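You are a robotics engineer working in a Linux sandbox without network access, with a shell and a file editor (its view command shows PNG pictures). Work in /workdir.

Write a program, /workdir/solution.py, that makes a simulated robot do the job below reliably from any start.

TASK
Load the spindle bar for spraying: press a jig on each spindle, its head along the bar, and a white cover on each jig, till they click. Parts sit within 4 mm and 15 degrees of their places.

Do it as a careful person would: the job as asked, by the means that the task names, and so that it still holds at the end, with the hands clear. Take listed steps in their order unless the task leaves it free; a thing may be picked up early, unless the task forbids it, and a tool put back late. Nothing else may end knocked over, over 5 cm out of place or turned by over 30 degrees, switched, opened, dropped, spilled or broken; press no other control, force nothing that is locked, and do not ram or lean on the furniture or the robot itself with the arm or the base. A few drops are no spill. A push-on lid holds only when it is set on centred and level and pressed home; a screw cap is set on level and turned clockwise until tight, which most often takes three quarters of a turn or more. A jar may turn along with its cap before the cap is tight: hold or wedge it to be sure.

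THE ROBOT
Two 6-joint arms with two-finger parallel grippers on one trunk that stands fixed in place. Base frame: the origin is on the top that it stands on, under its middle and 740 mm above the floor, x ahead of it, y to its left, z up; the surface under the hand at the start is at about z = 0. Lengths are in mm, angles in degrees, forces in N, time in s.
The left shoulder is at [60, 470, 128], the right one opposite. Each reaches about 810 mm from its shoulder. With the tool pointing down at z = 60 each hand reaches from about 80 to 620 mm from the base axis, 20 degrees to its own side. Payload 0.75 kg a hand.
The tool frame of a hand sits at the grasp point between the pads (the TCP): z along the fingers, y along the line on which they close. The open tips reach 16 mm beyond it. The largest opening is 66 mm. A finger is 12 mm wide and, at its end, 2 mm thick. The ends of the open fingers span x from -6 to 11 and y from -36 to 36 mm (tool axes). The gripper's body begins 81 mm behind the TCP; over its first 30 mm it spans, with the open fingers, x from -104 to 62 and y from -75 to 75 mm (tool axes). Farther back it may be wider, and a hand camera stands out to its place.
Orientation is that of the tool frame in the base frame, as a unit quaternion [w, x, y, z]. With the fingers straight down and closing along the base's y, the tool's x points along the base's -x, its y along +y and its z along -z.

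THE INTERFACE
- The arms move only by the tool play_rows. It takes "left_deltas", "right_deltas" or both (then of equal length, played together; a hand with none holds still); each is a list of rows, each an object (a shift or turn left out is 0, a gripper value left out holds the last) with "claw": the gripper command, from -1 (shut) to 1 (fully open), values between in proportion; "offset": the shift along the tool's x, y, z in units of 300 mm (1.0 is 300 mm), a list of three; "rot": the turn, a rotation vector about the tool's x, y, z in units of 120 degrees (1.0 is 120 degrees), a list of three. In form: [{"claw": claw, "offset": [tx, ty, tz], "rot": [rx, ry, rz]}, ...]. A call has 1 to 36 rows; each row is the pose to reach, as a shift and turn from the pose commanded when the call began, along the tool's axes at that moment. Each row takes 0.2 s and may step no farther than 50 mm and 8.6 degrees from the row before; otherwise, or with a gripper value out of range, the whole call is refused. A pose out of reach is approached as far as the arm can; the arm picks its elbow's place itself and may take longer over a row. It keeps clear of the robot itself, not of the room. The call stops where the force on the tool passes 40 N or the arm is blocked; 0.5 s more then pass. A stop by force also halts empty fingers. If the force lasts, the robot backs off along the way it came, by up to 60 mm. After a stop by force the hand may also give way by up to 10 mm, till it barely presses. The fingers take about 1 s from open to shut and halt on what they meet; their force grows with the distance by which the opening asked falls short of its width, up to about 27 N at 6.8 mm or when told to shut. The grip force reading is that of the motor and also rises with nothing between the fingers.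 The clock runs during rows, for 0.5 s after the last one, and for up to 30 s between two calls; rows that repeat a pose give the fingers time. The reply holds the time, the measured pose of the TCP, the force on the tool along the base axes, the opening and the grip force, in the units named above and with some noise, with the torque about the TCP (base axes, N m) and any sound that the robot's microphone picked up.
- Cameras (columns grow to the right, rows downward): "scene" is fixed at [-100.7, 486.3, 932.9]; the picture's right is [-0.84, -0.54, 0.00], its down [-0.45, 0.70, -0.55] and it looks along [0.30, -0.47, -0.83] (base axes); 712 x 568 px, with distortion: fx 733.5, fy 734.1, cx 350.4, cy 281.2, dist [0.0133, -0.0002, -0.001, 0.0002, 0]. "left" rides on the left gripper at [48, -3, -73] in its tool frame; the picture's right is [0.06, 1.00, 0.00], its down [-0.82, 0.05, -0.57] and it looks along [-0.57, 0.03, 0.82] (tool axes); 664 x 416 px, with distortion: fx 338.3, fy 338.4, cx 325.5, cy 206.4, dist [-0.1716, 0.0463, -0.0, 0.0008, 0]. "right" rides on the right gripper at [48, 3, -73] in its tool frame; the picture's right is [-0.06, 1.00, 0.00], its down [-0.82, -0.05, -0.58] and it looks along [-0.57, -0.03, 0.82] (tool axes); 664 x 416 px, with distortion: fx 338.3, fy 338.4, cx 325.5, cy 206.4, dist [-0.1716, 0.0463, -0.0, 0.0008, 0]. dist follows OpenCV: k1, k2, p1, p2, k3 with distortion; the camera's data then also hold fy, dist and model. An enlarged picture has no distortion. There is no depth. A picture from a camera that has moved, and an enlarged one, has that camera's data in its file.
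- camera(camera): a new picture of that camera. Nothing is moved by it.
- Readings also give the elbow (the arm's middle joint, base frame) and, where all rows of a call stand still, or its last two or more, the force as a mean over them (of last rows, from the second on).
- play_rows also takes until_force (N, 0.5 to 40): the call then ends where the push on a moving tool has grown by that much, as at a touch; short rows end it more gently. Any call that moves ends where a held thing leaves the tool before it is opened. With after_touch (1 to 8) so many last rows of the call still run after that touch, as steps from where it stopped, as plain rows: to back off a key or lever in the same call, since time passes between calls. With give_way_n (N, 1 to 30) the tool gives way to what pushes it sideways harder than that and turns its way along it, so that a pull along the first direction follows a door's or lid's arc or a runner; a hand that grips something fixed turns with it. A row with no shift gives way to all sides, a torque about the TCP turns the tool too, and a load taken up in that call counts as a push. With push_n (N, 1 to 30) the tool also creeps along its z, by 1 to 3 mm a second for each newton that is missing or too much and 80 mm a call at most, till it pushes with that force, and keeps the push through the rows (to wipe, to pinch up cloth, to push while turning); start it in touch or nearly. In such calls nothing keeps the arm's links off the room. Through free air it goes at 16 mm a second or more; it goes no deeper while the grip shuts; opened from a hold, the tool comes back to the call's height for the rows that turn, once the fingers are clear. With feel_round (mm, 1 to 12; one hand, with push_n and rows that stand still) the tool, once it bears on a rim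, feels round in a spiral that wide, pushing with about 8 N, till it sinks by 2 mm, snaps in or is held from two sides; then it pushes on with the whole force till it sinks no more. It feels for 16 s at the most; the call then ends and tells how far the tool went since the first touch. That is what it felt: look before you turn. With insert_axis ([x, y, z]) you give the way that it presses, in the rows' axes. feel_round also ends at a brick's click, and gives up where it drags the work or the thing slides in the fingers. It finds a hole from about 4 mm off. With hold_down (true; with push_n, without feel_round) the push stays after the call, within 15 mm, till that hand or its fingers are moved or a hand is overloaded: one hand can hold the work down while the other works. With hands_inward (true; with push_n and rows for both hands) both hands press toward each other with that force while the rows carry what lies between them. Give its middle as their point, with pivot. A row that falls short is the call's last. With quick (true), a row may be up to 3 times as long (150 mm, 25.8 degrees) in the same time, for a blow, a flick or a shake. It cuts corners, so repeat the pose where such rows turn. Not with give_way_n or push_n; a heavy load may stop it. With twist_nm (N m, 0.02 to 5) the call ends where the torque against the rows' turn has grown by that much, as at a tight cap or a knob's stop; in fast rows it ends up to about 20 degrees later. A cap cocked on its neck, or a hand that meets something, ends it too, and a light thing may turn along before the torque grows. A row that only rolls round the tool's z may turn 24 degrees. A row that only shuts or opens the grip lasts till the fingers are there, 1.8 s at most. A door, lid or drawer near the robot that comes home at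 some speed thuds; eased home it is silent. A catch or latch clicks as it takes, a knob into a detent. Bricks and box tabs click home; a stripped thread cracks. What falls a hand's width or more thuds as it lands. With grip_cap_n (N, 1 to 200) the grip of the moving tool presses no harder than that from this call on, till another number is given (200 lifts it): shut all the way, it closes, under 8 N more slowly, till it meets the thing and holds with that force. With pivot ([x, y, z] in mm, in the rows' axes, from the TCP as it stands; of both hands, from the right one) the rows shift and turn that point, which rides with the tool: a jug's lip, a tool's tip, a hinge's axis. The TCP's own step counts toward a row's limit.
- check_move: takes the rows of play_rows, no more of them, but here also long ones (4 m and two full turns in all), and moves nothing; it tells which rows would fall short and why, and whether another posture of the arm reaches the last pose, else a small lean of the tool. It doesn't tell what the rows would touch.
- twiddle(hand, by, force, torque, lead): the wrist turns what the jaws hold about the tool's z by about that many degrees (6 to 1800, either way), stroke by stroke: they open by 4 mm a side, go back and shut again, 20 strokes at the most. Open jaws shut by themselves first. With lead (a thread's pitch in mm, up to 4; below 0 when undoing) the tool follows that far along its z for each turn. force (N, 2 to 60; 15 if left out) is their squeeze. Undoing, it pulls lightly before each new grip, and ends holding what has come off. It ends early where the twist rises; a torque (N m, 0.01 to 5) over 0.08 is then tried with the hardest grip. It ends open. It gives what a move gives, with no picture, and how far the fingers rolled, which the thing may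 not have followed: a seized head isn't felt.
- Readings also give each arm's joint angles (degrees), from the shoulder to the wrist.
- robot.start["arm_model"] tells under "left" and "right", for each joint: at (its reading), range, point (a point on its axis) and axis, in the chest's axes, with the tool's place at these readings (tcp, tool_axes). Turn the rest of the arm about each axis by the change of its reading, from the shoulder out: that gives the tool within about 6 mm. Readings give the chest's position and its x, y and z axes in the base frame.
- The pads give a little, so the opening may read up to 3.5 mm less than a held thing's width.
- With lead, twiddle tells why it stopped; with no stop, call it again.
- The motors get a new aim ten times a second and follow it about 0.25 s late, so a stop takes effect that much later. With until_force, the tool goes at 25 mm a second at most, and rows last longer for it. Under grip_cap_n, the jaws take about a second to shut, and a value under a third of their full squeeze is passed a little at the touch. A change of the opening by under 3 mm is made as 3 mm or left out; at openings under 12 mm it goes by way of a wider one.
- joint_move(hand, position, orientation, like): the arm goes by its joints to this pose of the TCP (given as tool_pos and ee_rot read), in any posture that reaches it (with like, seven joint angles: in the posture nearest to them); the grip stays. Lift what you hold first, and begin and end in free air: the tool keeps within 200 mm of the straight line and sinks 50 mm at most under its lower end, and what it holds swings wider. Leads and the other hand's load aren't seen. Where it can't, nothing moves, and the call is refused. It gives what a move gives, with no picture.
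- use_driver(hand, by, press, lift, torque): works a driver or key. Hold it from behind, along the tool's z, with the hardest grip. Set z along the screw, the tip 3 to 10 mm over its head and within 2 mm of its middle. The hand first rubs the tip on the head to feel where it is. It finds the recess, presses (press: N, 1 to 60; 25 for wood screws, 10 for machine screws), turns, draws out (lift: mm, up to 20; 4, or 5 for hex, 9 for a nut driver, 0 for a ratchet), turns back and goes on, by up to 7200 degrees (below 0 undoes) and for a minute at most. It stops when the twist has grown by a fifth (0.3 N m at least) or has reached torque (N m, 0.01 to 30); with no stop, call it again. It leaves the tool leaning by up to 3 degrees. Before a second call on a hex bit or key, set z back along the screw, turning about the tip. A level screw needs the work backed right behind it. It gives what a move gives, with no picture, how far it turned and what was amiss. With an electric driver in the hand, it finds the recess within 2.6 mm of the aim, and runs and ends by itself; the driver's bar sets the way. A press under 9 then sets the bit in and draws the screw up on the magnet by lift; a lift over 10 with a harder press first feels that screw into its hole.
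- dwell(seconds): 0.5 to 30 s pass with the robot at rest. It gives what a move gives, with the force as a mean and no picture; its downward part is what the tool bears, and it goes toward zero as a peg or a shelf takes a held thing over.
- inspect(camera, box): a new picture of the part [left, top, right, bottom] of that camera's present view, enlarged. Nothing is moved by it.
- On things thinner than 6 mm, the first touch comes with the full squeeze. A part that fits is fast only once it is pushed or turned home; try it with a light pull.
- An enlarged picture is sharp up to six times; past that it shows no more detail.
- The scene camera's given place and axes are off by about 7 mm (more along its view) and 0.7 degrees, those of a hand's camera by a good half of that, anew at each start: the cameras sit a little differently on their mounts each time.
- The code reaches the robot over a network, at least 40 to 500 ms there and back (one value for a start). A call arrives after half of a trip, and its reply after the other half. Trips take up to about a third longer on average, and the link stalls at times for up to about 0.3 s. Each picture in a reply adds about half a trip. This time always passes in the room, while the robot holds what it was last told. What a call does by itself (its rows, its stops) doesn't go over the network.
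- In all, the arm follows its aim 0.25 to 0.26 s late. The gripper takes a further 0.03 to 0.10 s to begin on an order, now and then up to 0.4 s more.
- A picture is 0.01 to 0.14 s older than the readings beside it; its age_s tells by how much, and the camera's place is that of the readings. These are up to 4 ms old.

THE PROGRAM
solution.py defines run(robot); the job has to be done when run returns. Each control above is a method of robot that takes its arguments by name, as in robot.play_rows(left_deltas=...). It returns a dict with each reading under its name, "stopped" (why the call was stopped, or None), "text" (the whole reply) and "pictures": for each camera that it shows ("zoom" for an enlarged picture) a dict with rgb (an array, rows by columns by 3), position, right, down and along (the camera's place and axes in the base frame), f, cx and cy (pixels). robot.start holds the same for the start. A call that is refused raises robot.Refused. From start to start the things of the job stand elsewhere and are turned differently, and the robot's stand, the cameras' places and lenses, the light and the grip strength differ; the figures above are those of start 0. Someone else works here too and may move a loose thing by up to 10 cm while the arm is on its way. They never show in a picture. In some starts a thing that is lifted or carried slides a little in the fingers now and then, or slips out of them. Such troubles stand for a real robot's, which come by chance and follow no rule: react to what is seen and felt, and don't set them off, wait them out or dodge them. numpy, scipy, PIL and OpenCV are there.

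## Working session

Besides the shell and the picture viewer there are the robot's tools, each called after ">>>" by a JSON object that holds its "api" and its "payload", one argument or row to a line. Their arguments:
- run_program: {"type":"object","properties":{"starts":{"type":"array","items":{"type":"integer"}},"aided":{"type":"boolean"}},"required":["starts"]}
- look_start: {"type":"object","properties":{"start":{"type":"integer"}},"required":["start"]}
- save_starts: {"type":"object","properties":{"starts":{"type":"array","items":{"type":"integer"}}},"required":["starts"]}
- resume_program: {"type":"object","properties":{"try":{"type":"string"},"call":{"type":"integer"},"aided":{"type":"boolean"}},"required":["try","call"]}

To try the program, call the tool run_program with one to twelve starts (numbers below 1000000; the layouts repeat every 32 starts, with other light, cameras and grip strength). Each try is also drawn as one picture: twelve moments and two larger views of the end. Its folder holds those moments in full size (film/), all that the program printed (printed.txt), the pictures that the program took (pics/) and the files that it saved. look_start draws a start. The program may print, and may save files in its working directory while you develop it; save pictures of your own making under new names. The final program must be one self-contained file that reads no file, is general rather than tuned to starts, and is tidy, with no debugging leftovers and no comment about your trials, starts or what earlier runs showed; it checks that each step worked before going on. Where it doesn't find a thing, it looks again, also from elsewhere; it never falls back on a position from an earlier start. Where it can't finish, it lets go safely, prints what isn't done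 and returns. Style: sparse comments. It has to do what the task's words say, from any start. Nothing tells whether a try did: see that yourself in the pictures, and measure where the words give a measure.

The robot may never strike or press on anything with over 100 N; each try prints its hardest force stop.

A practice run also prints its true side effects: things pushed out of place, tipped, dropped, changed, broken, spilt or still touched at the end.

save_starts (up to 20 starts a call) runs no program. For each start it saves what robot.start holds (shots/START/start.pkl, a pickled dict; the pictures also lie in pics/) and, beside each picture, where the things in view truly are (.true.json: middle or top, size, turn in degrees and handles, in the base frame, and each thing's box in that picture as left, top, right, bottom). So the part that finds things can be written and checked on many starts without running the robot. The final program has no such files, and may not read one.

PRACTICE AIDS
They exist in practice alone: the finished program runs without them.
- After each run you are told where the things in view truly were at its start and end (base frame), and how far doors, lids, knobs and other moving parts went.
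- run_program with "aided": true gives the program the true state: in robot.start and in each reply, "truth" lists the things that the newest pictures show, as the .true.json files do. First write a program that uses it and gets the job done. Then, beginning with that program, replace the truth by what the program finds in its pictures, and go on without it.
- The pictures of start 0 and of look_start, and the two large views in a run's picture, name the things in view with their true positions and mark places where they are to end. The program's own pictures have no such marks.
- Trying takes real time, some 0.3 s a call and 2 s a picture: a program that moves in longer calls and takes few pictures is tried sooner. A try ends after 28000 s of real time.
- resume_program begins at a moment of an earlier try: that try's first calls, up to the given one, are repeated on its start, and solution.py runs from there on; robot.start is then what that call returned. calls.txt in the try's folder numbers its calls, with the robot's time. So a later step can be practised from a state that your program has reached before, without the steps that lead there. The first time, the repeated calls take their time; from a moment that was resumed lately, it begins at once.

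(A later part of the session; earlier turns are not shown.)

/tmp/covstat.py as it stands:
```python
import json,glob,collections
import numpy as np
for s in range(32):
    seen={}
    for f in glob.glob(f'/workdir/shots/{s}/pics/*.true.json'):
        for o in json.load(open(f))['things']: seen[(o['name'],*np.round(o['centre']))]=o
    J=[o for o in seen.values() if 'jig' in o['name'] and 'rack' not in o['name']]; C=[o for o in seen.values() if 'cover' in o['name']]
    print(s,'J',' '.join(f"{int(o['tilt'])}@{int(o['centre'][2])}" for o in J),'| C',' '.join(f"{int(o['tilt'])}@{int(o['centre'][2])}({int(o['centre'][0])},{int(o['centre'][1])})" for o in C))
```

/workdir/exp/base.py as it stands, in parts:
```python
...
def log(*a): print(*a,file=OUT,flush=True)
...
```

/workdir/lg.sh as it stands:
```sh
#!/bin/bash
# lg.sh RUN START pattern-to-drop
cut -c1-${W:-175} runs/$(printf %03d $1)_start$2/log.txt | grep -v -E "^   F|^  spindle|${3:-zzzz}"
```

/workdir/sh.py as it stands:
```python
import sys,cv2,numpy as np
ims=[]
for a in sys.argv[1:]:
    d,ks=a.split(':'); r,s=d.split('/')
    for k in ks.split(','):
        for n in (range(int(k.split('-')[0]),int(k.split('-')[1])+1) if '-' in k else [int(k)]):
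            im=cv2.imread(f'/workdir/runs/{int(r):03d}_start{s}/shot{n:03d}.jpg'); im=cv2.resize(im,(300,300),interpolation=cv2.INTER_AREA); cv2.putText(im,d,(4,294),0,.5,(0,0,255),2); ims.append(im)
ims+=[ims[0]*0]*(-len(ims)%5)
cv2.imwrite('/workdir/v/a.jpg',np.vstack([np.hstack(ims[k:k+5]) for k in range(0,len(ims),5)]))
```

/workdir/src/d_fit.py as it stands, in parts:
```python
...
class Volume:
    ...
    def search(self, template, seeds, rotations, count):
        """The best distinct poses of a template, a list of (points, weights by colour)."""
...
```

>>> {"api": "run_program", "payload": {
  "starts": [5,20,25,18,15]
}}

```text
start 5: the program ran to its end; ended at 1441 s after 891 calls; force stops 0; side effects: none; picture: runs/026_start5/film.png
truly, at the start (base frame, mm): clean jig middle [317.0, 159.0, 15.0], turned -27.0 degrees; clean jig middle [114.0, 244.0, 28.0], turned 71.0 degrees; clean jig middle [357.0, 304.0, 8.0], turned -96.0 degrees; clean jig middle [174.0, 169.0, 9.0], turned 155.0 degrees; clean jig middle [155.0, 249.0, 8.0], turned 94.0 degrees; clean jig middle [231.0, -38.0, 8.0], turned -102.0 degrees; bare cover middle [324.0, -3.0, 12.0], turned 65.0 degrees; bare cover middle [34.0, -210.0, 12.0], turned -9.0 degrees; bare cover middle [113.0, 52.0, 12.0], turned -174.0 degrees; bare cover middle [91.0, -70.0, 12.0], turned -104.0 degrees; bare cover middle [339.0, -150.0, 12.0], turned 85.0 degrees; bare cover middle [175.0, -315.0, 12.0], turned -7.0 degrees; leaflet middle [549.0, -49.0, 133.0], turned -96.0 degrees; supply blister tray middle [235.0, -170.0, 8.0], turned -90.0 degrees
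truly, at the end (base frame, mm): clean jig middle [385.0, 135.0, 86.0], turned -92.0 degrees; clean jig middle [385.0, -225.0, 86.0], turned -89.0 degrees; clean jig middle [385.0, 45.0, 86.0], turned 91.0 degrees; clean jig middle [385.0, -135.0, 86.0], turned 90.0 degrees; clean jig middle [385.0, -45.0, 86.0], turned 90.0 degrees; clean jig middle [385.0, 225.0, 86.0], turned 92.0 degrees; bare cover middle [385.0, 45.0, 124.0], turned -90.0 degrees; bare cover middle [385.0, -225.0, 124.0], turned -91.0 degrees; bare cover middle [385.0, -135.0, 124.0], turned 89.0 degrees; bare cover middle [385.0, 225.0, 124.0], turned -89.0 degrees; bare cover middle [385.0, 135.0, 124.0], turned 90.0 degrees; bare cover middle [385.0, -45.0, 124.0], turned -90.0 degrees; scrap tray middle [350.0, 750.0, 15.0], turned -90.0 degrees
Trouble: a cover isn't where it was
All six jigs and covers are home.

start 20: the program ran to its end; ended at 1609 s after 900 calls; force stops 0; side effects: none; picture: runs/026_start20/film.png
truly, at the start (base frame, mm): clean jig middle [353.0, 367.0, 31.0], turned 168.0 degrees; clean jig middle [355.0, 108.0, 8.0], turned 155.0 degrees; clean jig middle [329.0, -25.0, 8.0], turned -93.0 degrees; clean jig middle [310.0, 362.0, 12.0], turned 158.0 degrees; clean jig middle [295.0, 104.0, 55.0], turned -3.0 degrees; clean jig middle [134.0, 135.0, 8.0], turned 43.0 degrees; bare cover middle [199.0, -72.0, 12.0], turned 89.0 degrees; bare cover middle [120.0, -114.0, 12.0], turned 152.0 degrees; bare cover middle [204.0, 26.0, 12.0], turned -31.0 degrees; bare cover middle [388.0, -92.0, 12.0], turned 86.0 degrees; bare cover middle [273.0, -358.0, 12.0], turned -115.0 degrees; bare cover middle [243.0, -211.0, 20.0], turned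 -90.0 degrees; supply blister tray middle [285.0, -170.0, 8.0], turned -90.0 degrees; leaflet middle [582.0, 63.0, 133.0], turned -91.0 degrees
truly, at the end (base frame, mm): clean jig middle [435.0, 45.0, 86.0], turned -89.0 degrees; clean jig middle [435.0, 135.0, 86.0], turned 91.0 degrees; clean jig middle [435.0, -225.0, 86.0], turned 90.0 degrees; clean jig middle [435.0, -135.0, 86.0], turned 90.0 degrees; clean jig middle [435.0, -45.0, 86.0], turned -90.0 degrees; clean jig middle [435.0, 225.0, 86.0], turned 90.0 degrees; bare cover middle [435.0, 225.0, 124.0], turned 90.0 degrees; bare cover middle [435.0, -135.0, 124.0], turned 89.0 degrees; bare cover middle [435.0, 45.0, 124.0], turned 91.0 degrees; bare cover middle [435.0, 135.0, 124.0], turned -90.0 degrees; bare cover middle [435.0, -45.0, 124.0], turned 89.0 degrees; bare cover middle [435.0, -225.0, 124.0], turned 90.0 degrees; scrap tray middle [400.0, 750.0, 15.0], turned -90.0 degrees; supply blister tray middle [285.0, -170.0, 8.0], turned -90.0 degrees
Trouble: out of reach
All six jigs and covers are home.

start 25: the program ran to its end; ended at 3551 s after 2178 calls; force stops 0; side effects: none; picture: runs/026_start25/film.png
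truly, at the start (base frame, mm): clean jig middle [182.0, 171.0, 8.0], turned -131.0 degrees; clean jig middle [441.0, 423.0, 8.0], turned -8.0 degrees; clean jig middle [196.0, 47.0, 8.0], turned -82.0 degrees; clean jig middle [424.0, 406.0, 19.0], turned -8.0 degrees; clean jig middle [230.0, 25.0, 8.0], turned 112.0 degrees; clean jig middle [181.0, 324.0, 8.0], turned 82.0 degrees; bare cover middle [376.0, -166.0, 12.0], turned -92.0 degrees; bare cover middle [100.0, -12.0, 12.0], turned -102.0 degrees; bare cover middle [332.0, -308.0, 12.0], turned 17.0 degrees; bare cover middle [285.0, -160.0, 20.0], turned -90.0 degrees; bare cover middle [323.0, 71.0, 17.0], turned -142.0 degrees; bare cover middle [64.0, -92.0, 12.0], turned 17.0 degrees; supply blister tray middle [285.0, -120.0, 8.0], turned -90.0 degrees; leaflet middle [584.0, 52.0, 133.0], turned -85.0 degrees
truly, at the end (base frame, mm): clean jig middle [435.0, 5.0, 86.0], turned 89.0 degrees; clean jig middle [435.0, 275.0, 86.0], turned 89.0 degrees; clean jig middle [435.0, -85.0, 86.0], turned 90.0 degrees; clean jig middle [435.0, 185.0, 86.0], turned 100.0 degrees; clean jig middle [435.0, -175.0, 86.0], turned 91.0 degrees; clean jig middle [435.0, 95.0, 86.0], turned 89.0 degrees; bare cover middle [435.0, 95.0, 124.0], turned 89.0 degrees; bare cover middle [151.0, 78.0, 16.0], turned 0.0 degrees; bare cover middle [435.0, -85.0, 124.0], turned -90.0 degrees; bare cover middle [435.0, -175.0, 124.0], turned 90.0 degrees; bare cover middle [323.0, 71.0, 17.0], turned -142.0 degrees; bare cover middle [435.0, 275.0, 124.0], turned 88.0 degrees
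Trouble: a jig isn't on as it should be
Trouble: a cover isn't where it was
Trouble: a cover doesn't go on
Trouble: a cover isn't on as it should be
Trouble: a cover isn't on as it should be
Trouble: a cover doesn't go on
Trouble: a cover doesn't go on
Trouble: a cover doesn't go on
Trouble: a cover doesn't go on
Trouble: a cover doesn't go on
Trouble: a cover doesn't go on
Trouble: a cover doesn't go on
Trouble: a cover doesn't go on
Trouble: a cover doesn't go on
Trouble: a cover doesn't go on
Not done: cover on spindle 3, cover on spindle 5

start 18: the program ran to its end; ended at 1621 s after 873 calls; force stops 0; side effects: none; picture: runs/026_start18/film.png
truly, at the start (base frame, mm): clean jig middle [373.0, 303.0, 8.0], turned 171.0 degrees; clean jig middle [378.0, 206.0, 15.0], turned -36.0 degrees; clean jig middle [175.0, 205.0, 8.0], turned 136.0 degrees; clean jig middle [104.0, 250.0, 8.0], turned 156.0 degrees; clean jig middle [361.0, 66.0, 10.0], turned -67.0 degrees; clean jig middle [119.0, 62.0, 8.0], turned -143.0 degrees; bare cover middle [221.0, 137.0, 12.0], turned -111.0 degrees; bare cover middle [385.0, -300.0, 12.0], turned -48.0 degrees; bare cover middle [296.0, -286.0, 12.0], turned -104.0 degrees; bare cover middle [112.0, -51.0, 12.0], turned -15.0 degrees; bare cover middle [377.0, -41.0, 12.0], turned 112.0 degrees; bare cover middle [220.0, 37.0, 12.0], turned -58.0 degrees; supply blister tray middle [285.0, -120.0, 8.0], turned -90.0 degrees; leaflet middle [595.0, 60.0, 133.0], turned -84.0 degrees
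truly, at the end (base frame, mm): clean jig middle [435.0, 275.0, 86.0], turned 90.0 degrees; clean jig middle [435.0, 185.0, 86.0], turned -87.0 degrees; clean jig middle [435.0, 95.0, 86.0], turned 89.0 degrees; clean jig middle [435.0, 5.0, 86.0], turned 89.0 degrees; clean jig middle [435.0, -175.0, 86.0], turned 90.0 degrees; clean jig middle [435.0, -85.0, 86.0], turned 91.0 degrees; bare cover middle [435.0, 5.0, 124.0], turned 90.0 degrees; bare cover middle [435.0, -85.0, 124.0], turned 90.0 degrees; bare cover middle [435.0, -175.0, 124.0], turned 90.0 degrees; bare cover middle [435.0, 185.0, 124.0], turned 92.0 degrees; bare cover middle [435.0, 275.0, 124.0], turned 90.0 degrees; bare cover middle [435.0, 95.0, 124.0], turned 90.0 degrees
Trouble: a jig isn't where it was
All six jigs and covers are home.

start 15: the program ran to its end; ended at 1481 s after 882 calls; force stops 0; side effects: none; picture: runs/026_start15/film.png
truly, at the start (base frame, mm): clean jig middle [142.0, -24.0, 8.0], turned -166.0 degrees; clean jig middle [377.0, 300.0, 16.0], turned 118.0 degrees; clean jig middle [473.0, 413.0, 10.0], turned 140.0 degrees; clean jig middle [241.0, 288.0, 8.0], turned -167.0 degrees; clean jig middle [162.0, 157.0, 8.0], turned 38.0 degrees; clean jig middle [168.0, 294.0, 8.0], turned -169.0 degrees; bare cover middle [389.0, -227.0, 12.0], turned -86.0 degrees; bare cover middle [370.0, 21.0, 12.0], turned 101.0 degrees; bare cover middle [387.0, 133.0, 12.0], turned 79.0 degrees; bare cover middle [162.0, -163.0, 12.0], turned -166.0 degrees; bare cover middle [390.0, -329.0, 12.0], turned -35.0 degrees; bare cover middle [271.0, 30.0, 12.0], turned 41.0 degrees; supply blister tray middle [285.0, -120.0, 8.0], turned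 -90.0 degrees; leaflet middle [597.0, -22.0, 133.0], turned -95.0 degrees
truly, at the end (base frame, mm): clean jig middle [435.0, -175.0, 86.0], turned 91.0 degrees; clean jig middle [435.0, 275.0, 86.0], turned 88.0 degrees; clean jig middle [435.0, 185.0, 86.0], turned -90.0 degrees; clean jig middle [435.0, 5.0, 86.0], turned 88.0 degrees; clean jig middle [435.0, -85.0, 86.0], turned 91.0 degrees; clean jig middle [435.0, 95.0, 86.0], turned 88.0 degrees; bare cover middle [435.0, 5.0, 124.0], turned 89.0 degrees; bare cover middle [435.0, 185.0, 124.0], turned 90.0 degrees; bare cover middle [435.0, -175.0, 124.0], turned 90.0 degrees; bare cover middle [435.0, 95.0, 124.0], turned 89.0 degrees; bare cover middle [435.0, -85.0, 124.0], turned -90.0 degrees; bare cover middle [435.0, 275.0, 124.0], turned -91.0 degrees
Trouble: a cover isn't where it was
All six jigs and covers are home.
```

```bash
cd /workdir; python dev/covstat.py runs/026_start25 | cut -c1-230; ./lg.sh 26 25 'in hand|examine' | grep -n -E "MOVE|seat|TROUBLE|SURVEY|PRESS|pushed|!!|bears|margin" | cut -c1-170 | head -90
```

```text
== runs/026_start25
lj [189,172,9] -> 2 c2.3 tip[0,-2,25] a[0.0,-0.9,-0.5] ex0.78 op10.4/12 @14 seatF PRESS seatF T:Lost a jig isn't on as it should be  @21 S
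lj [491,8,48] -> 150.,120.,0.,1.,0.1 c9.5 tip[0,-3,27] a[0.0,-1.0,0.3] ex0.66 op10.4/12 @32
rc [380,-168,12] -> 389.7,-168.,'NUDGE' c29.1 tip[5,-9,-10] a[-0.5,0.9,-0.0] ex0.92
rc [391,-168,16] -> 120.,80.,-1.,0.,0. c23.1 tip[1,2,1] a[0.5,0.9,-0.0] ex0.95 op30.0/29.0 @50
lc [120,80,36] -> 3 c2.3 tip[3,0,-4] a[0.5,0.0,-0.9] ex0.78 op24.0/24.2 @60 seatT
rc [289,-161,19] -> 0 c5.6 tip[0,0,-2] a[0.0,0.0,-1.0] ex0.81 op23.6/24.2 @66 seatT
rc [334,-309,12] -> 360.,-320.,-1.,0.,0. c9.1 tip[4,7,1] a[0.5,0.9,-0.0] ex0.96 op28.0/28.8 @72
rc [360,-320,36] -> 1 c2.0 tip[3,0,-4] a[0.5,0.0,-0.9] ex0.69 op23.6/24.2 @76 seatT
rc [69,-90,12] -> 120.,-80.,1.,0.,0. c10.3 tip[-4,-8,1] a[-0.5,-0.9,-0.0] ex0.95 op28.0/28.8 @82
lc [120,-80,36] -> 5 c2.1 tip[-5,0,-3] a[-0.7,0.0,-0.7] ex0.82 op23.6/24.2 @86 seatT
lc [106,-10,12] -> 120.,0.,1.,0.,0. c13.8 tip[-1,1,1] a[-0.7,0.7,-0.0] ex0.0![-8,-3,12,0,-27,0] T:Lost a cover isn't where it was  @92 S
rc [62,-64,12] -> 120.,40.,-1.,0.,0. c13.0 tip[-10,9,1] a[0.3,1.0,-0.0] ex0.95 op28.4/28.8 @94
lc [120,40,36] -> 4 c1.8 tip[3,0,-4] a[0.5,0.0,-0.9] ex0.77 op24.0/24.2 @98 T:Trouble a cover doesn't go on RP seatF T:Lost a cover isn't on as it should be  @114 S PRESS seatF T:Lost a cover isn't on as it should be  @115 S
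lc [443,183,124] -> 4 c0.8 tip[0,0,-7] a[0.0,0.0,-1.0] ex0.68![4,1,-3,0,0,11]
lc [443,178,123] -> 4 c1.9 tip[0,0,-7] a[0.0,0.0,-1.0] ex0.76 op23.2/24.2 @119 T:Trouble a cover doesn't go on RP T:Trouble a cover doesn't go on RP T:Trouble a cover doesn't go on ASIDE S
lc [157,79,16] -> 4 c0.7 tip[0,0,-7] a[0.0,0.0,-1.0] ex0.92 op23.2/24.2 @155 T:Trouble a cover doesn't go on RP T:Trouble a cover doesn't go on RP T:Trouble a cover doesn't go on ASIDE S
lc [158,78,16] -> 4 c0.7 tip[0,0,-7] a[0.0,0.0,-1.0] ex0.91 op23.2/24.2 @191 T:Trouble a cover doesn't go on RP T:Trouble a cover doesn't go on RP T:Trouble a cover doesn't go on ASIDE S
lc [155,76,16] -> 4 c0.7 tip[0,0,-7] a[0.0,0.0,-1.0] ex0.93 op23.6/24.2 @227 T:Trouble a cover doesn't go on ASIDE
1:SURVEY 26 j[189, 172, 9]0.61 j[235, 25, 9]0.59 j[434, 403, 19]0.59 j[191, 325, 9]0.55 j[203, 48, 9]0.54 j[-13, -72, 74]0.43 c[380, -168, 12]0.84 c[334, -309, 12]0.84 c[
2:MOVE left jig [433.5 403.5  19.1] 4 2.4 tip[ 2 -6 23] a[ 0.2 -0.9 -0.5] x[-0.1  0.4 -0.9] 24.0 64.4
8:   !! left ['heard: snap'] None 195.8
9:   pushed [-1.3  0.9 -1.2 -0.1  0.3 -0.2] F [-0.4 -0.3  0.5]
10: seat True [-0.7 -0.3 -0.8 -0.4  0.2 11.7] 0.82
11:[5]MOVE left jig [190.5 324.5   9. ] 3 2.6 tip[ 0 -2 25] a[ 0.  -0.9 -0.5] x[ 0.   0.5 -0.9] 24.0 200.6
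21:   !! left ['heard: snap'] None 264.2
22:   pushed [-0.7  1.1  0.3 -0.1 -0.3 -0.4] F [-1.2  0.1 -1.3]
23: seat True [-0.7 -0.3 -0.7 -0.7  0.1 -0.5] 0.82
24:[12]MOVE left jig [189.3 171.6   9. ] 2 2.3 tip[ 0 -2 25] a[ 0.  -0.9 -0.5] x[ 0.   0.5 -0.9] 24.0 269.0
38:   pushed [ 1.3 -7.6 -1.3 -0.1  0.2 -0.1] F [ 0.1 -0.9 -2.3]
39: seat False [ 1.9 -1.6  0.5 -2.3 -0.7  3.9] 0.44
40:[20]PRESS left jig 2 tip[  0  -4 103] a[-0.  -0.6 -0.8] x[ 0.  -0.8  0.6]
41: seat False [ 4.1 -2.7 -6.8 -3.5  1.2 -0.3] 0.33
42:[21]TROUBLE Lost a jig isn't on as it should be
43:SURVEY 26 j40.59 j30.62 j[235, 25, 9]0.59 j[491, 8, 48]0.58 j[451, 424, 9]0.58 j[203, 48, 9]0.56 c[334, -309, 12]0.79 c[380, -168, 12]0.78 c[330, 70, 17]0.74 c[106, -1
44:MOVE left jig [450.9 424.2   9. ] 5 1.9 tip[ 0 -2 25] a[ 0.  -0.9 -0.5] x[ 0.   0.5 -0.9] 24.0 460.0
60:   !! left ['heard: snap'] None 607.4
61:   pushed [-0.8  1.1 -1.2  0.1  0.5 -0.1] F [-1.3  0.4 -0.1]
62: seat True [-0.5 -0.9 -1.5 -0.9  0.1 -0.7] 0.85
63:[30]MOVE left jig [491.1   7.9  48.1] (array([150., 120.]), array([0. , 1. , 0.1])) 9.5 tip[ 0 -3 27] a[ 0.  -1.   0.3] x[ 0.  -0.3 -1. ] 24.0 612.1
67:MOVE left jig [199.9 120.    9. ] 2 1.8 tip[ 0 -2 25] a[ 0.  -0.9 -0.5] x[ 0.   0.5 -0.9] 24.0 659.8
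73:   !! left ['heard: snap'] None 709.3
74:   pushed [-0.5  1.8  0.5 -0.3 -0.2 -0.3] F [-0.7  0.7 -1. ]
75: seat True [-0.8 -0.4  0.1 -0.8  0.1 -0.5] 0.8
76:[40]MOVE right cover [ 379.9 -167.5   12.1] (array([ 389.7, -168. ]), 'NUDGE') 29.1 tip[  5  -9 -10] a[-0.5  0.9 -0. ] x[-0.9 -0.5  0. ] 63.0 514.4
78:MOVE right jig [202.6  47.7   9. ] 1 11.6 tip[ 0 -2 25] a[ 0.  -0.9 -0.5] x[ 0.   0.5 -0.9] 24.0 754.5
85:   !! right ['heard: snap'] None 816.3
86:   pushed [-1.   0.3 -0.8  0.1  0.3 -0. ] F [ 0.8  0.6 -0.4]
87: seat True [-1.  -1.2 -0.  -0.6  0.   0.2] 0.82
88:[48]MOVE right cover [ 390.6 -168.3   16.3] (array([120.,  80.]), array([-1.,  0.,  0.])) 23.1 tip[1 2 1] a[ 0.5  0.9 -0. ] x[ 0.9 -0.5  0. ] 36.0 821.0
92:MOVE right jig [235.4  25.2   9. ] 0 1.9 tip[ 0 -2 25] a[ 0.  -0.9 -0.5] x[ 0.   0.5 -0.9] 24.0 865.0
98:   !! right ['heard: snap'] None 927.4
99:   pushed [-0.9  0.3 -0.1  0.1  0.3  0.2] F [-2.1 -0.2 -0.1]
100: seat True [-0.9 -0.1 -0.1 -0.7 -0.   0.2] 0.76
101:[58]MOVE left cover [119.9  79.9  36.1] 3 2.3 tip[ 3  0 -4] a[ 0.5  0.  -0.9] x[0.9 0.  0.5] 36.2 726.6
106:   !! left ['heard: snap'] None 999.9
107:   pushed [ 0.8 -2.4 -0.3 -0.2  0.2 -0.3] F [-1.5  1.3 -1.6]
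108: seat True [ 2.5 -1.5 12.4  0.7  0.2 -0.2] 0.87
109:[64]MOVE right cover [ 289.  -161.    19.1] 0 5.6 tip[ 0  0 -2] a[ 0.  0. -1.] x[-1.  0. -0.] 36.2 940.4
113:   !! right ['heard: snap'] None 1055.1
115:   pushed [-0.5  0.8  0.8  0.2 -0.   0.1] F [-0.5  0.4 -2.6]
116: seat True [0.1 0.3 2.2 0.5 1.7 0.4] 0.83
117:[70]MOVE right cover [ 333.7 -309.2   12.1] (array([ 360., -320.]), array([-1.,  0.,  0.])) 9.1 tip[4 7 1] a[ 0.5  0.9 -0. ] x[ 0.9 -0.5  0. ] 40.8 1059.9
121:MOVE right cover [ 360.1 -319.9   36.1] 1 2.0 tip[ 3  0 -4] a[ 0.5  0.  -0.9] x[0.9 0.  0.5] 36.2 1102.7
125:   !! right ['heard: snap'] None 1154.2
127:   pushed [-0.1  0.2  0.7  0.3 -0.3 -0.2] F [-2.8 -1.3 -1.6]
128: seat True [ 3.1  1.2 14.2  0.1 -0.6  0.2] 0.79
129:[80]MOVE right cover [ 68.8 -90.4  12.1] (array([120., -80.]), array([1., 0., 0.])) 10.3 tip[-4 -8  1] a[-0.5 -0.9 -0. ] x[-0.9  0.5  0. ] 40.8 1158.9
132:MOVE left cover [119.9 -80.1  36.1] 5 2.1 tip[-5  0 -3] a[-0.7  0.  -0.7] x[-0.7  0.   0.7] 36.2 1012.0
137:   !! left ['heard: snap'] None 1268.3
138:   pushed [-1.1  1.  -2.2  0.4  0.2  0. ] F [-0.4  0.8  0.7]
139: seat True [ 0.  -0.9  0.7 -2.  -1.5 -1.9] 0.8
140:[90]MOVE left cover [105.8 -10.3  12.1] (array([120.,   0.]), array([1., 0., 0.])) 13.8 tip[-1  1  1] a[-0.7  0.7 -0. ] x[-0.7 -0.7  0. ] 41.0 1273.0
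141:[91][92]TROUBLE Lost a cover isn't where it was
142:SURVEY 26 j40.54 j30.60 j00.61 j20.58 j50.68 j10.62 c10.62 c30.60 c50.68 c00.61 c[330, 70, 17]0.74 c[62, -64, 12]0.67
143:MOVE right cover [ 62.5 -63.9  12.1] (array([120.,  40.]), array([-1.,  0.,  0.])) 13.0 tip[-10   9   1] a[ 0.3  1.  -0. ] x[ 1.  -0.3  0. ] 40.8 1405.6
147:MOVE left cover [119.9  39.9  36.1] 4 1.8 tip[ 3  0 -4] a[ 0.5  0.  -0.9] x[0.9 0.  0.5] 36.2 1348.7
170:TROUBLE Trouble a cover doesn't go on
180:   pushed [ 4.2  1.4 13.8 -1.4 -1.8  2.8] F [-0.6  0.3 -0.4]
181: seat False [-7.2  0.9 13.5 -0.3 -0.1  0.4] 0.51
182:[114]TROUBLE Lost a cover isn't on as it should be
183:SURVEY 25 j40.56 j30.58 j00.65 j20.61 j50.58 j10.64 c10.64 c30.58 c50.58 c00.65 c40.56 c[330, 70, 17]0.76
184:PRESS left cover 4 tip[ 0  0 15] a[ 0.  0. -1.] x[ 0. -1. -0.]
185: seat False [ 4.5  0.2 -2.5  0.3 -0.2 10.2] 0.72
186:[115]TROUBLE Lost a cover isn't on as it should be
187:SURVEY 26 j40.63 j30.61 j00.67 j20.62 j50.64 j10.60 c10.60 c30.61 c50.64 c00.67 c40.63 c[330, 70, 17]0.74
188:MOVE left cover [442.6 182.9 124.2] 4 0.8 tip[ 0  0 -7] a[ 0.  0. -1.] x[1. 0. 0.] 36.2 1900.5
189:[116][117]MOVE left cover [443.2 177.8 122.8] 4 1.9 tip[ 0  0 -7] a[ 0.  0. -1.] x[1. 0. 0.] 36.2 1987.7
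217:TROUBLE Trouble a cover doesn't go on
243:TROUBLE Trouble a cover doesn't go on
267:TROUBLE Trouble a cover doesn't go on
270:SURVEY 26 j40.57 j30.58 j00.68 j20.60 j50.67 j10.66 c10.66 c30.58 c50.67 c00.68 c[157, 79, 16]0.73 c[330, 70, 17]0.73
271:MOVE left cover [157.   79.3  15.7] 4 0.7 tip[ 0  0 -7] a[ 0.  0. -1.] x[1. 0. 0.] 36.2 2386.7
295:TROUBLE Trouble a cover doesn't go on
319:TROUBLE Trouble a cover doesn't go on
344:TROUBLE Trouble a cover doesn't go on
346:SURVEY 26 j40.54 j30.58 j00.68 j20.58 j50.61 j10.63 c10.63 c30.58 c50.61 c00.68 c[157, 79, 16]0.74 c[330, 70, 17]0.73
347:MOVE left cover [157.5  78.5  15.7] 4 0.7 tip[ 0  0 -7] a[ 0.  0. -1.] x[1. 0. 0.] 36.2 2843.1
373:TROUBLE Trouble a cover doesn't go on
397:TROUBLE Trouble a cover doesn't go on
421:TROUBLE Trouble a cover doesn't go on
423:SURVEY 26 j40.53 j30.59 j00.67 j20.63 j50.64 j10.61 c10.61 c30.59 c50.64 c00.67 c[330, 70, 16]0.77 c[155, 76, 16]0.66
424:MOVE left cover [155.4  75.9  15.7] 4 0.7 tip[ 0  0 -7] a[ 0.  0. -1.] x[1. 0. 0.] 36.2 3334.4
449:TROUBLE Trouble a cover doesn't go on
```

```bash
cd /workdir && ./lg.sh 26 25 | sed -n 1,62p | cut -c1-230; python sh.py 26/25:0-5,13-21
```

```text
SURVEY 26 j[189, 172, 9]0.61 j[235, 25, 9]0.59 j[434, 403, 19]0.59 j[191, 325, 9]0.55 j[203, 48, 9]0.54 j[-13, -72, 74]0.43 c[380, -168, 12]0.84 c[334, -309, 12]0.84 c[105, -1
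MOVE left jig [433.5 403.5  19.1] 4 2.4 tip[ 2 -6 23] a[ 0.2 -0.9 -0.5] x[-0.1  0.4 -0.9] 24.0 64.4
 examine 2 [ 0.  -1.1  1.  -0.4  0.   0. ] [ 0.  -0.3 -0.3 -0.7 -0.3 -0.6] 0.76
[0][1] grasp [-0.3 -0.  -0.2 -0.4 -0.5 -0. ] [ 0.4 -0.6  2.3] opening 11.2 12 [-0.8 -1.3  1.4  0.1 -0.1 -0.3] [-2.6  0.2  1.7]
 in hand [-1.2 -0.5  1.   0.4  1.1  0. ] 0.74 0.74 11.2
[2] in hand [-0.3  1.2  0.4  0.8  0.3  0.4] 0.85 0.85 11.2
[3] in hand [ 0.1  0.2 -0.4  1.   0.1 -0.1] 0.83 0.83 11.2
[4] target [-0.  0.  0.] 0.0
   above [ 0.2 -0.2 36.3  0.3 -0.   0.1] F [2.1 0.  2.3]
   in [-1.5  0.5 21.  -0.1  0.2 -0.2] F [-0.5 -1.1  2.2]
   down [-1.   0.3  0.4 -0.2  0.4  0.1] F [-1.3 -0.5  3.1]
   !! left ['heard: snap'] None 195.8
   pushed [-1.3  0.9 -1.2 -0.1  0.3 -0.2] F [-0.4 -0.3  0.5]
 seat True [-0.7 -0.3 -0.8 -0.4  0.2 11.7] 0.82
[5]MOVE left jig [190.5 324.5   9. ] 3 2.6 tip[ 0 -2 25] a[ 0.  -0.9 -0.5] x[ 0.   0.5 -0.9] 24.0 200.6
 examine 2 [-0.7 -1.2  0.2 -0.2  0.2 -0. ] [ 0.  -0.5 -0.4 -1.2  0.1  0.5] 0.79
[6][7] grasp [-0.2  0.9 -0.3 -0.1 -0.2 -0.3] [ 1.9 -2.2 -0.9] opening 10.8 12 [-0.3  0.1 -0.5 -0.  -0.3 -0.2] [ 2.6 -2.2  0.7]
 in hand [ 0.9  0.5  0.4  1.1 -0.7 -0.4] 0.8 0.8 10.4
[8] in hand [-0.1  0.6  0.4  0.8  0.3  0.4] 0.87 0.87 10.4
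[9] in hand [-0.   0.4  0.1  0.4  0.1  0.1] 0.89 0.89 10.4
[10] target [ 0. -0.  0.] 0.0
   above [ 0.2  0.6 36.7  0.2  0.1 -0.1] F [ 2.2 -5.7 -2.7]
   short 8.5 1.1 [-0.3 -0.8  0.2  0.8  0.3  0. ] ['clock: 245.8']
   in [-2.   0.5 29.4 -1.   0.1 -0.6] F [-4.9  1.8  9.4]
 in hand [-0.1  0.1 -0.   0.6  0.1  0. ] 0.9 0.9 10.4
[11] target [ 0. -0.  0.] 0.0
   above [-0.3  0.3 37.5  0.1 -0.2 -0.2] F [-1.7  2.7  0.3]
   in [ 0.   1.  19.7  0.   0.1  0. ] F [-0.7  0.3  1.8]
   down [-1.2  1.   1.6  0.1 -0.   0.1] F [-5.3  3.7  6.4]
   !! left ['heard: snap'] None 264.2
   pushed [-0.7  1.1  0.3 -0.1 -0.3 -0.4] F [-1.2  0.1 -1.3]
 seat True [-0.7 -0.3 -0.7 -0.7  0.1 -0.5] 0.82
[12]MOVE left jig [189.3 171.6   9. ] 2 2.3 tip[ 0 -2 25] a[ 0.  -0.9 -0.5] x[ 0.   0.5 -0.9] 24.0 269.0
 examine 2 [ 0.5 -0.8 -0.1 -0.2  0.   0.1] [-0.1 -0.8 -0.3 -1.5 -0.1  0.3] 0.78
[13][14] grasp [ 0.8 -0.1  0.3  0.1  0.2 -0.1] [-1.7  1.   0.5] opening 10.4 12 [ 0.9  1.1  0.3 -0.1 -0.  -0.2] [-1.2  2.9  0.9]
 in hand [1.5 1.1 0.9 1.9 0.3 0. ] 0.82 0.82 10.4
[15] in hand [ 0.1  0.7  0.3  0.9 -0.1  0.2] 0.92 0.92 10.4
[16] in hand [0.  0.2 0.1 0.2 0.  0.2] 0.88 0.88 10.4
[17] target [ 0. -0.  0.] 0.0
   above [ 0.9  0.4 36.8  0.2 -0.2  0.2] F [ 0.9 -3.  -2.3]
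   short 11.5 1.0 [-0.1 -0.9 -0.2  0.5  0.6  0.6] ['clock: 326.2']
   in [ 0.  -1.2 32.7 -1.   0.  -0. ] F [-2.9  5.3 10.5]
 in hand [ 0.   0.5 -0.1  0.3 -0.1  0.2] 0.89 0.89 10.4
[18] target [ 0. -0.  0.] 0.0
   above [ 0.7  0.3 36.3  0.1 -0.1  0.2] F [ 1.4 -1.3 -3.1]
   short 11.4 1.3 [-0.1 -0.7 -0.3  0.9  0.3  0.5] ['clock: 335.9']
   in [-1.9 -1.9 32.4 -1.2  0.1 -0.4] F [-3.   2.2  9.9]
 in hand [ 0.  -0.6 -0.  -0.3 -0.1 -0. ] 0.87 0.87 10.4
[19] target [ 0. -0.  0.] 0.0
   above [ 0.3 -0.1 37.5 -0.   0.1  0.1] F [ 2.6 -6.1 -2.2]
   in [ 2.2 -4.4 22.7 -0.3 -0.1  0.3] F [ 0.6 -0.2  0.2]
   down [ 1.4 -7.4  5.4 -0.6  0.9  0.3] F [ 4.7 -2.5  3.7]
   pushed [ 1.3 -7.6 -1.3 -0.1  0.2 -0.1] F [ 0.1 -0.9 -2.3]
 seat False [ 1.9 -1.6  0.5 -2.3 -0.7  3.9] 0.44
[20]PRESS left jig 2 tip[  0  -4 103] a[-0.  -0.6 -0.8] x[ 0.  -0.8  0.6]
 seat False [ 4.1 -2.7 -6.8 -3.5  1.2 -0.3] 0.33
[21]TROUBLE Lost a jig isn't on as it should be
SURVEY 26 j40.59 j30.62 j[235, 25, 9]0.59 j[491, 8, 48]0.58 j[451, 424, 9]0.58 j[203, 48, 9]0.56 c[334, -309, 12]0.79 c[380, -168, 12]0.78 c[330, 70, 17]0.74 c[106, -10, 12]0.
MOVE left jig [450.9 424.2   9. ] 5 1.9 tip[ 0 -2 25] a[ 0.  -0.9 -0.5] x[ 0.   0.5 -0.9] 24.0 460.0
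 examine 2 [ 0.6 -1.2  0.7 -0.2  0.   0.1] [-0.1 -0.8 -0.4 -1.4  0.   0. ] 0.76
[22][23] grasp [-0.1 -0.1  0.1  0.  -0.3 -0.1] [ 0.4 -0.5  2. ] opening 10.4 12 [-0.1 -0.4  0.5  0.1 -0.2 -0.7] [-0.3  0.   2.6]
 in hand [-0.1  1.   1.2  1.8  0.4 -0.4] 0.8 0.8 10.4
```

View /workdir/v/a.jpg

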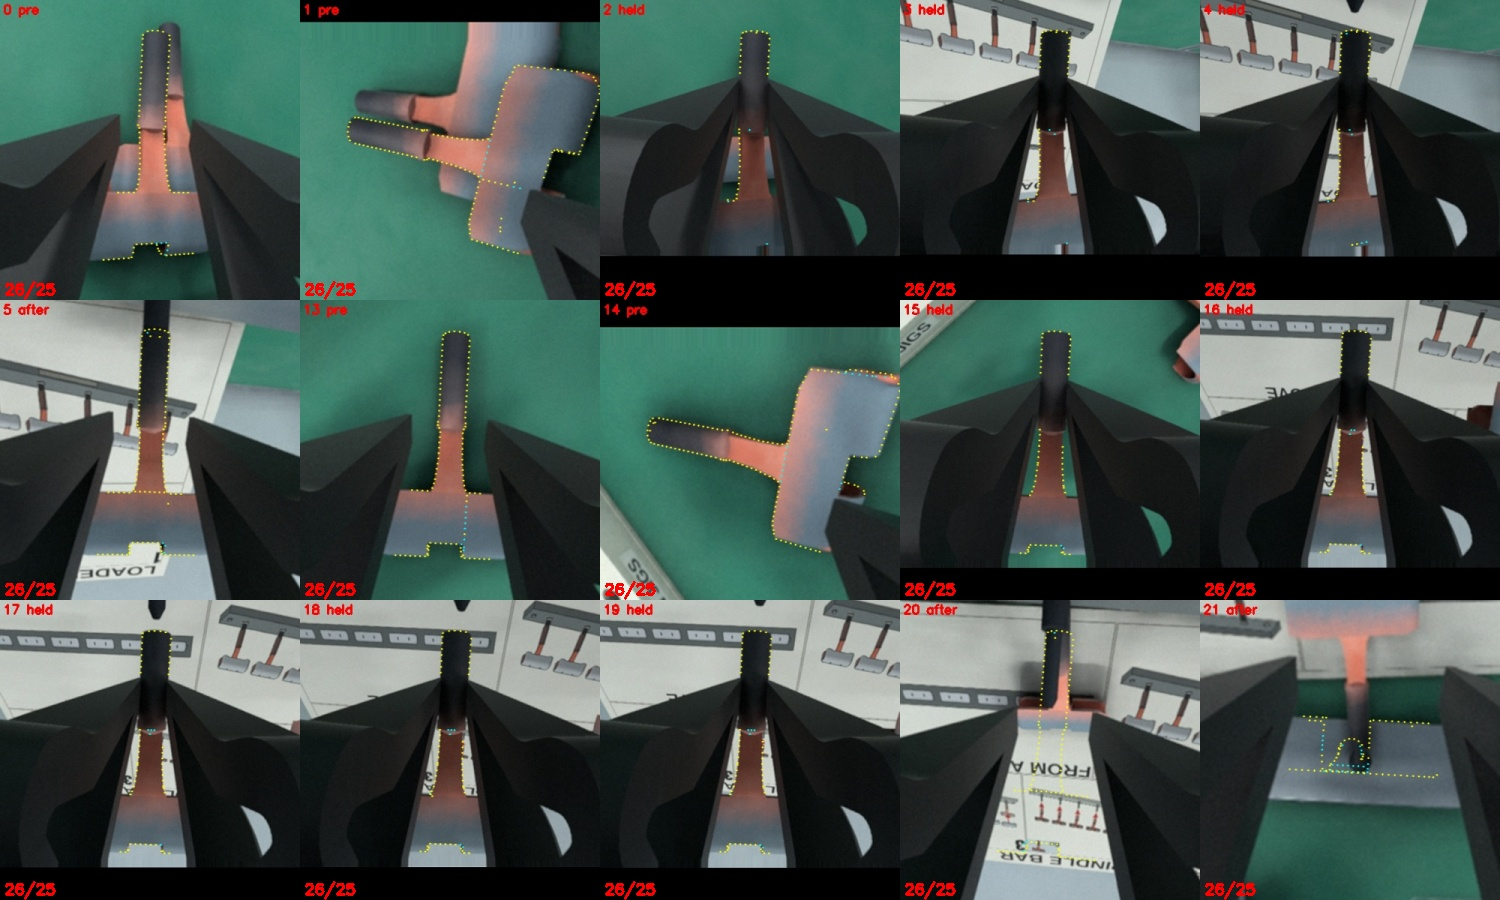

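```bash
cd /workdir && cat > /tmp/th.py <<'E'
import re,glob,numpy as np,collections
np.set_printoptions(precision=1,suppress=True,linewidth=200)
num=lambda s:np.array(s.split(),float)
rows=[]
for f in sorted(glob.glob('runs/0[12][0-9]_start*/log.txt')):
    if int(f[5:8])<18: continue
    cur=None
    for l in open(f):
        m=re.search(r'MOVE (\w+) (\w+) \[[^\]]*\] (.*?) tip\[([^\]]*)\] a\[([^\]]*)\]',l)
        if m: cur=dict(run=f[5:-8],side=m.group(1),kind=m.group(2),tip=num(m.group(4)),a=num(m.group(5)),ins=[],targets=[],pin=m.group(3)[:1],rp=False,click=False); continue
        if cur is None: continue
        if 'REPLAN' in l: cur['rp']=True
        m=re.search(r'target \[([^\]]*)\] ([\d.]+)',l)
        if m: cur['targets'].append(float(m.group(2)))
        m=re.search(r'   in \[([^\]]*)\]',l)
        if m: cur['ins'].append(num(m.group(1)))
        m=re.search(r'   down \[([^\]]*)\]',l)
        if m: cur['down']=num(m.group(1))
        m=re.search(r'pushed \[([^\]]*)\]',l)
        if m: cur['pushed']=num(m.group(1))
        m=re.search(r'seat (\w+) \[([^\]]*)\] ([\d.]+)',l)
        if m and 'pushed' in cur: cur.update(click=m.group(1)=='True',seat=num(m.group(2)),score=float(m.group(3))); rows.append(cur); cur=None
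J=[r for r in rows if r['kind']=='jig']; C=[r for r in rows if r['kind']=='cover']
print(len(J),len(C))
for name,R in (('jig seen',[r for r in J if r['targets'][0]>.5]),('jig unseen',[r for r in J if r['targets'][0]<=.5]),('cover',C)):
    print(name,len(R),sorted(collections.Counter(len(r['ins']) for r in R).items()),'noclick',sum(not r['click'] for r in R))
print('jig yaw',np.sort([abs(r['seat'][5]) for r in J if r['click']])[-12:], np.percentile([abs(r['seat'][5]) for r in J if r['click']],[50,90]))
for r in J:
    if len(r['ins'])>1 or not r['click'] or abs(r['seat'][5])>3.5: print(r['run'],r['side'][0],r['pin'],r['tip'],r['a'],len(r['ins']),r['targets'][-1],'in',r['ins'][-1][:3],'down',r['down'][:3],'pushed',r['pushed'][:3],r['click'],r['seat'][[0,1,5]],r['score'])
for name,R in (('jig',J),('cover',C)):
  print(name,'lateral at down, clicked',np.sort([np.hypot(*r['down'][:2]) for r in R if r['click']])[-8:])
for s in (-1,1):
    R=[r for r in J if r['click'] and r['a'][1]*s>.5 and not r['rp']]
    print(s,len(R),np.mean([r['pushed'][:3] for r in R],0),np.std([r['pushed'][:3] for r in R],0))
E
python /tmp/th.py
```

```text
171 155
jig seen 64 [(1, 61), (2, 2), (5, 1)] noclick 0
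jig unseen 107 [(1, 80), (2, 15), (3, 1), (4, 11)] noclick 2
cover 155 [(1, 151), (2, 1), (3, 1), (9, 1), (12, 1)] noclick 7
jig yaw [ 1.9  1.9  2.   2.1  2.3  2.7  2.9  3.5  3.6  3.6  4.4 11.7] [0.5 1.5]
018_start2 l 2 [ 0. -3. 31.] [ 0.  -1.  -0.3] 2 0.0 in [ 0.3  1.2 19.5] down [-0.5  0.4  1.6] pushed [-0.1  0.4 -0.1] True [-0.5  1.1 -0.1] 0.88
018_start2 r 0 [ 0.  6. 22.] [ 0.   0.8 -0.6] 2 0.76 in [-1.1  0.  21.1] down [-1.   0.1  1.3] pushed [-0.5 -0.2  0.2] True [-0.4 -2.2  1.9] 0.77
018_start2 l 5 [ 0. -3. 50.] [ 0.  -1.  -0.2] 4 0.0 in [ 1.   0.  20.7] down [0.6 1.9 2.2] pushed [-0.4  0.9 -0.7] True [-0.5  0.1 -0.3] 0.91
018_start3 r 1 [ 0. -2. 25.] [ 0.  -0.9 -0.5] 2 0.92 in [-0.8 -0.1 21. ] down [-0.4 -0.7  1.9] pushed [-0.4 -0.9  0.4] True [-0.3 -0.7  0.5] 0.85
019_start22 r 0 [ 0. -2. 25.] [ 0.  -0.9 -0.5] 2 0.0 in [-0.3  0.1 20.6] down [-1.  -0.3  0.7] pushed [-1.7 -0.3 -0.6] True [-1.4  0.3  1. ] 0.8
019_start22 l 5 [ 3. -2. 25.] [ 0.8 -0.5 -0.3] 4 0.89 in [ 0.3  2.  24.4] down [ 0.6  0.8 15.7] pushed [ 0.3  1.  11.6] False [ 0.4  1.  -4. ] 0.71
019_start25 r 0 [ 0. -2. 25.] [ 0.  -0.9 -0.5] 4 0.0 in [-0.2 -0.3 22.5] down [-0.9  1.1  1.2] pushed [-1.6  1.  -0.6] True [-1.3 -1.4  1.1] 0.84
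019_start5 r 0 [ 0. -2. 31.] [ 0.  -0.9 -0.5] 2 0.0 in [-0.4 -0.7 22.6] down [-0.2  0.2  1.2] pushed [-0.5  0.9 -1. ] True [-0.8 -0.7 -0.6] 0.88
020_start33 r 1 [ 0. -2. 25.] [ 0.  -0.9 -0.5] 4 0.0 in [-1.1  0.8 20.7] down [-0.1  2.2  1.6] pushed [-0.6  1.8 -0.2] True [-0.4 -0.4  1.2] 0.83
020_start33 l 3 [ 0. -2. 25.] [ 0.  -0.9 -0.5] 4 0.0 in [ 0.7 -0.5 21.9] down [0.1 1.5 1.2] pushed [ 0.   1.  -0.3] True [ 0.3 -1.  -0.9] 0.82
020_start37 l 3 [ 0. -2. 25.] [ 0.  -0.9 -0.5] 4 0.0 in [ 0.  -0.1 20.3] down [-0.1  1.5  1.3] pushed [ 0.4  1.1 -0.1] True [ 0.1 -1.1 -0.8] 0.8
020_start52 l 4 [ 0. -2. 25.] [ 0.  -0.9 -0.5] 2 0.0 in [ 1.7 -0.3 21.8] down [ 1.8 -0.7  1.3] pushed [ 2.5 -0.7 -0.1] True [ 1.8 -1.8 -1. ] 0.84
020_start52 l 3 [ 0. -2. 25.] [ 0.  -0.9 -0.5] 2 0.0 in [ 1.3 -0.2 20.7] down [ 1.8 -0.5  1. ] pushed [ 2.3 -0.3 -0.1] True [ 2.  -1.5 -0.3] 0.81
024_start1 r 1 [ 0. -2. 25.] [ 0.  -0.9 -0.5] 2 0.0 in [-0.   0.9 21. ] down [0.8 1.2 2.7] pushed [0.3 1.2 1.2] True [0.2 0.1 0.4] 0.86
024_start21 r 0 [ 0. -2. 25.] [ 0.  -0.9 -0.5] 4 0.0 in [-0.   0.5 20.5] down [-0.4  1.9  0.7] pushed [-0.9  1.7 -1. ] True [-1.2 -1.3 -0.4] 0.9
024_start21 l 3 [ 0. -2. 25.] [ 0.  -0.9 -0.5] 2 0.92 in [-0.8  0.  22.5] down [-0.2 -0.1  1.8] pushed [1.  0.  0.6] True [ 0.5 -1.9 -0.5] 0.79
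024_start22 l 5 [-14.   0.  81.] [ 0.5  0.  -0.9] 2 0.02 in [ 0.3 -0.4 20.4] down [-0.4 -0.7  1. ] pushed [-0.4 -0.4 -0.5] True [ 2.2  3.2 -4.4] 0.49
025_start11 r 0 [ 0. -3. 25.] [ 0.  -1.  -0.3] 2 0.0 in [ 0.4  0.4 20.6] down [-0.4  0.7 -0.4] pushed [-0.   1.  -1.4] True [-0.1  0.5  0.1] 0.92
025_start11 l 2 [ 0. -3. 50.] [ 0.  -1.  -0.2] 4 0.0 in [-0.2 -0.1 20.9] down [-0.2  2.2 -0.2] pushed [-0.5  1.9 -1.6] True [-0.1 -0.3 -0.9] 0.86
025_start20 l 5 [ 0. -2. 25.] [ 0.  -0.9 -0.5] 4 0.0 in [ 1.6 -1.5 20.3] down [2.1 0.6 1.3] pushed [ 2.5  0.2 -0.4] True [ 2.3 -0.5  1.6] 0.89
025_start21 r 0 [ 0. -2. 25.] [ 0.  -0.9 -0.5] 2 0.0 in [-0.2  0.1 21.6] down [-0.8  0.3  0.2] pushed [-0.9  0.6 -0.7] True [-1.5 -0.9 -0.1] 0.87
026_start18 l 4 [-2.  6. 23.] [-0.2  0.9 -0.5] 4 0.0 in [-0.8  1.8 22.9] down [-1.1 -0.3  1.5] pushed [-1.1 -0.1 -1. ] True [-0.3 -2.3  3.6] 0.83
026_start18 l 3 [ 0. -2. 25.] [ 0.  -0.9 -0.5] 2 0.0 in [ 0.4  0.6 20. ] down [0.3 0.2 1.5] pushed [1.2 0.5 0.4] True [ 1.  -0.8 -0.3] 0.85
026_start18 l 2 [ 0. -3. 25.] [ 0.  -1.  -0.3] 2 0.0 in [-0.1  0.6 19.8] down [0.1 1.  1.1] pushed [ 0.9  0.9 -0.2] True [ 0.8  1.4 -0.7] 0.89
026_start20 l 5 [ 0. -2. 25.] [ 0.  -0.9 -0.5] 2 0.0 in [ 1.1 -0.6 20.6] down [ 1.8 -0.2  1.6] pushed [ 1.8 -0.9  0.4] True [ 1.7 -0.4  0.3] 0.89
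026_start20 l 2 [-14.   0.  81.] [ 0.5  0.  -0.9] 2 0.04 in [-1.  -1.2 19.5] down [ 0.6 -0.9  2.8] pushed [-1.6 -0.7  1. ] True [ 1.   2.4 -3.6] 0.57
026_start20 l 4 [ 0. -2. 25.] [ 0.  -0.9 -0.5] 5 0.0 in [-1.3  1.  20.1] down [1.6 1.  2.3] pushed [1.6 1.  0.6] True [ 1.5 -0.4  0.6] 0.89
026_start25 l 4 [ 2. -6. 23.] [ 0.2 -0.9 -0.5] 1 0.0 in [-1.5  0.5 21. ] down [-1.   0.3  0.4] pushed [-1.3  0.9 -1.2] True [-0.7 -0.3 11.7] 0.82
026_start25 l 3 [ 0. -2. 25.] [ 0.  -0.9 -0.5] 2 0.0 in [ 0.   1.  19.7] down [-1.2  1.   1.6] pushed [-0.7  1.1  0.3] True [-0.7 -0.3 -0.5] 0.82
026_start25 l 2 [ 0. -2. 25.] [ 0.  -0.9 -0.5] 3 0.0 in [ 2.2 -4.4 22.7] down [ 1.4 -7.4  5.4] pushed [ 1.3 -7.6 -1.3] False [ 1.9 -1.6  3.9] 0.44
026_start25 l 5 [ 0. -2. 25.] [ 0.  -0.9 -0.5] 4 0.0 in [ 0.3 -0.9 23.5] down [-0.4  1.3  2. ] pushed [-0.8  1.1 -1.2] True [-0.5 -0.9 -0.7] 0.85
jig lateral at down, clicked [2.  2.  2.2 2.2 2.2 2.4 2.5 3.1]
cover lateral at down, clicked [1.8 1.8 2.  2.3 2.4 2.4 2.8 4. ]
-1 133 [ 0.2  0.1 -0.4] [0.8 0.9 0.9]
1 24 [-0.2 -0.4 -0.4] [0.5 0.6 0.9]
```

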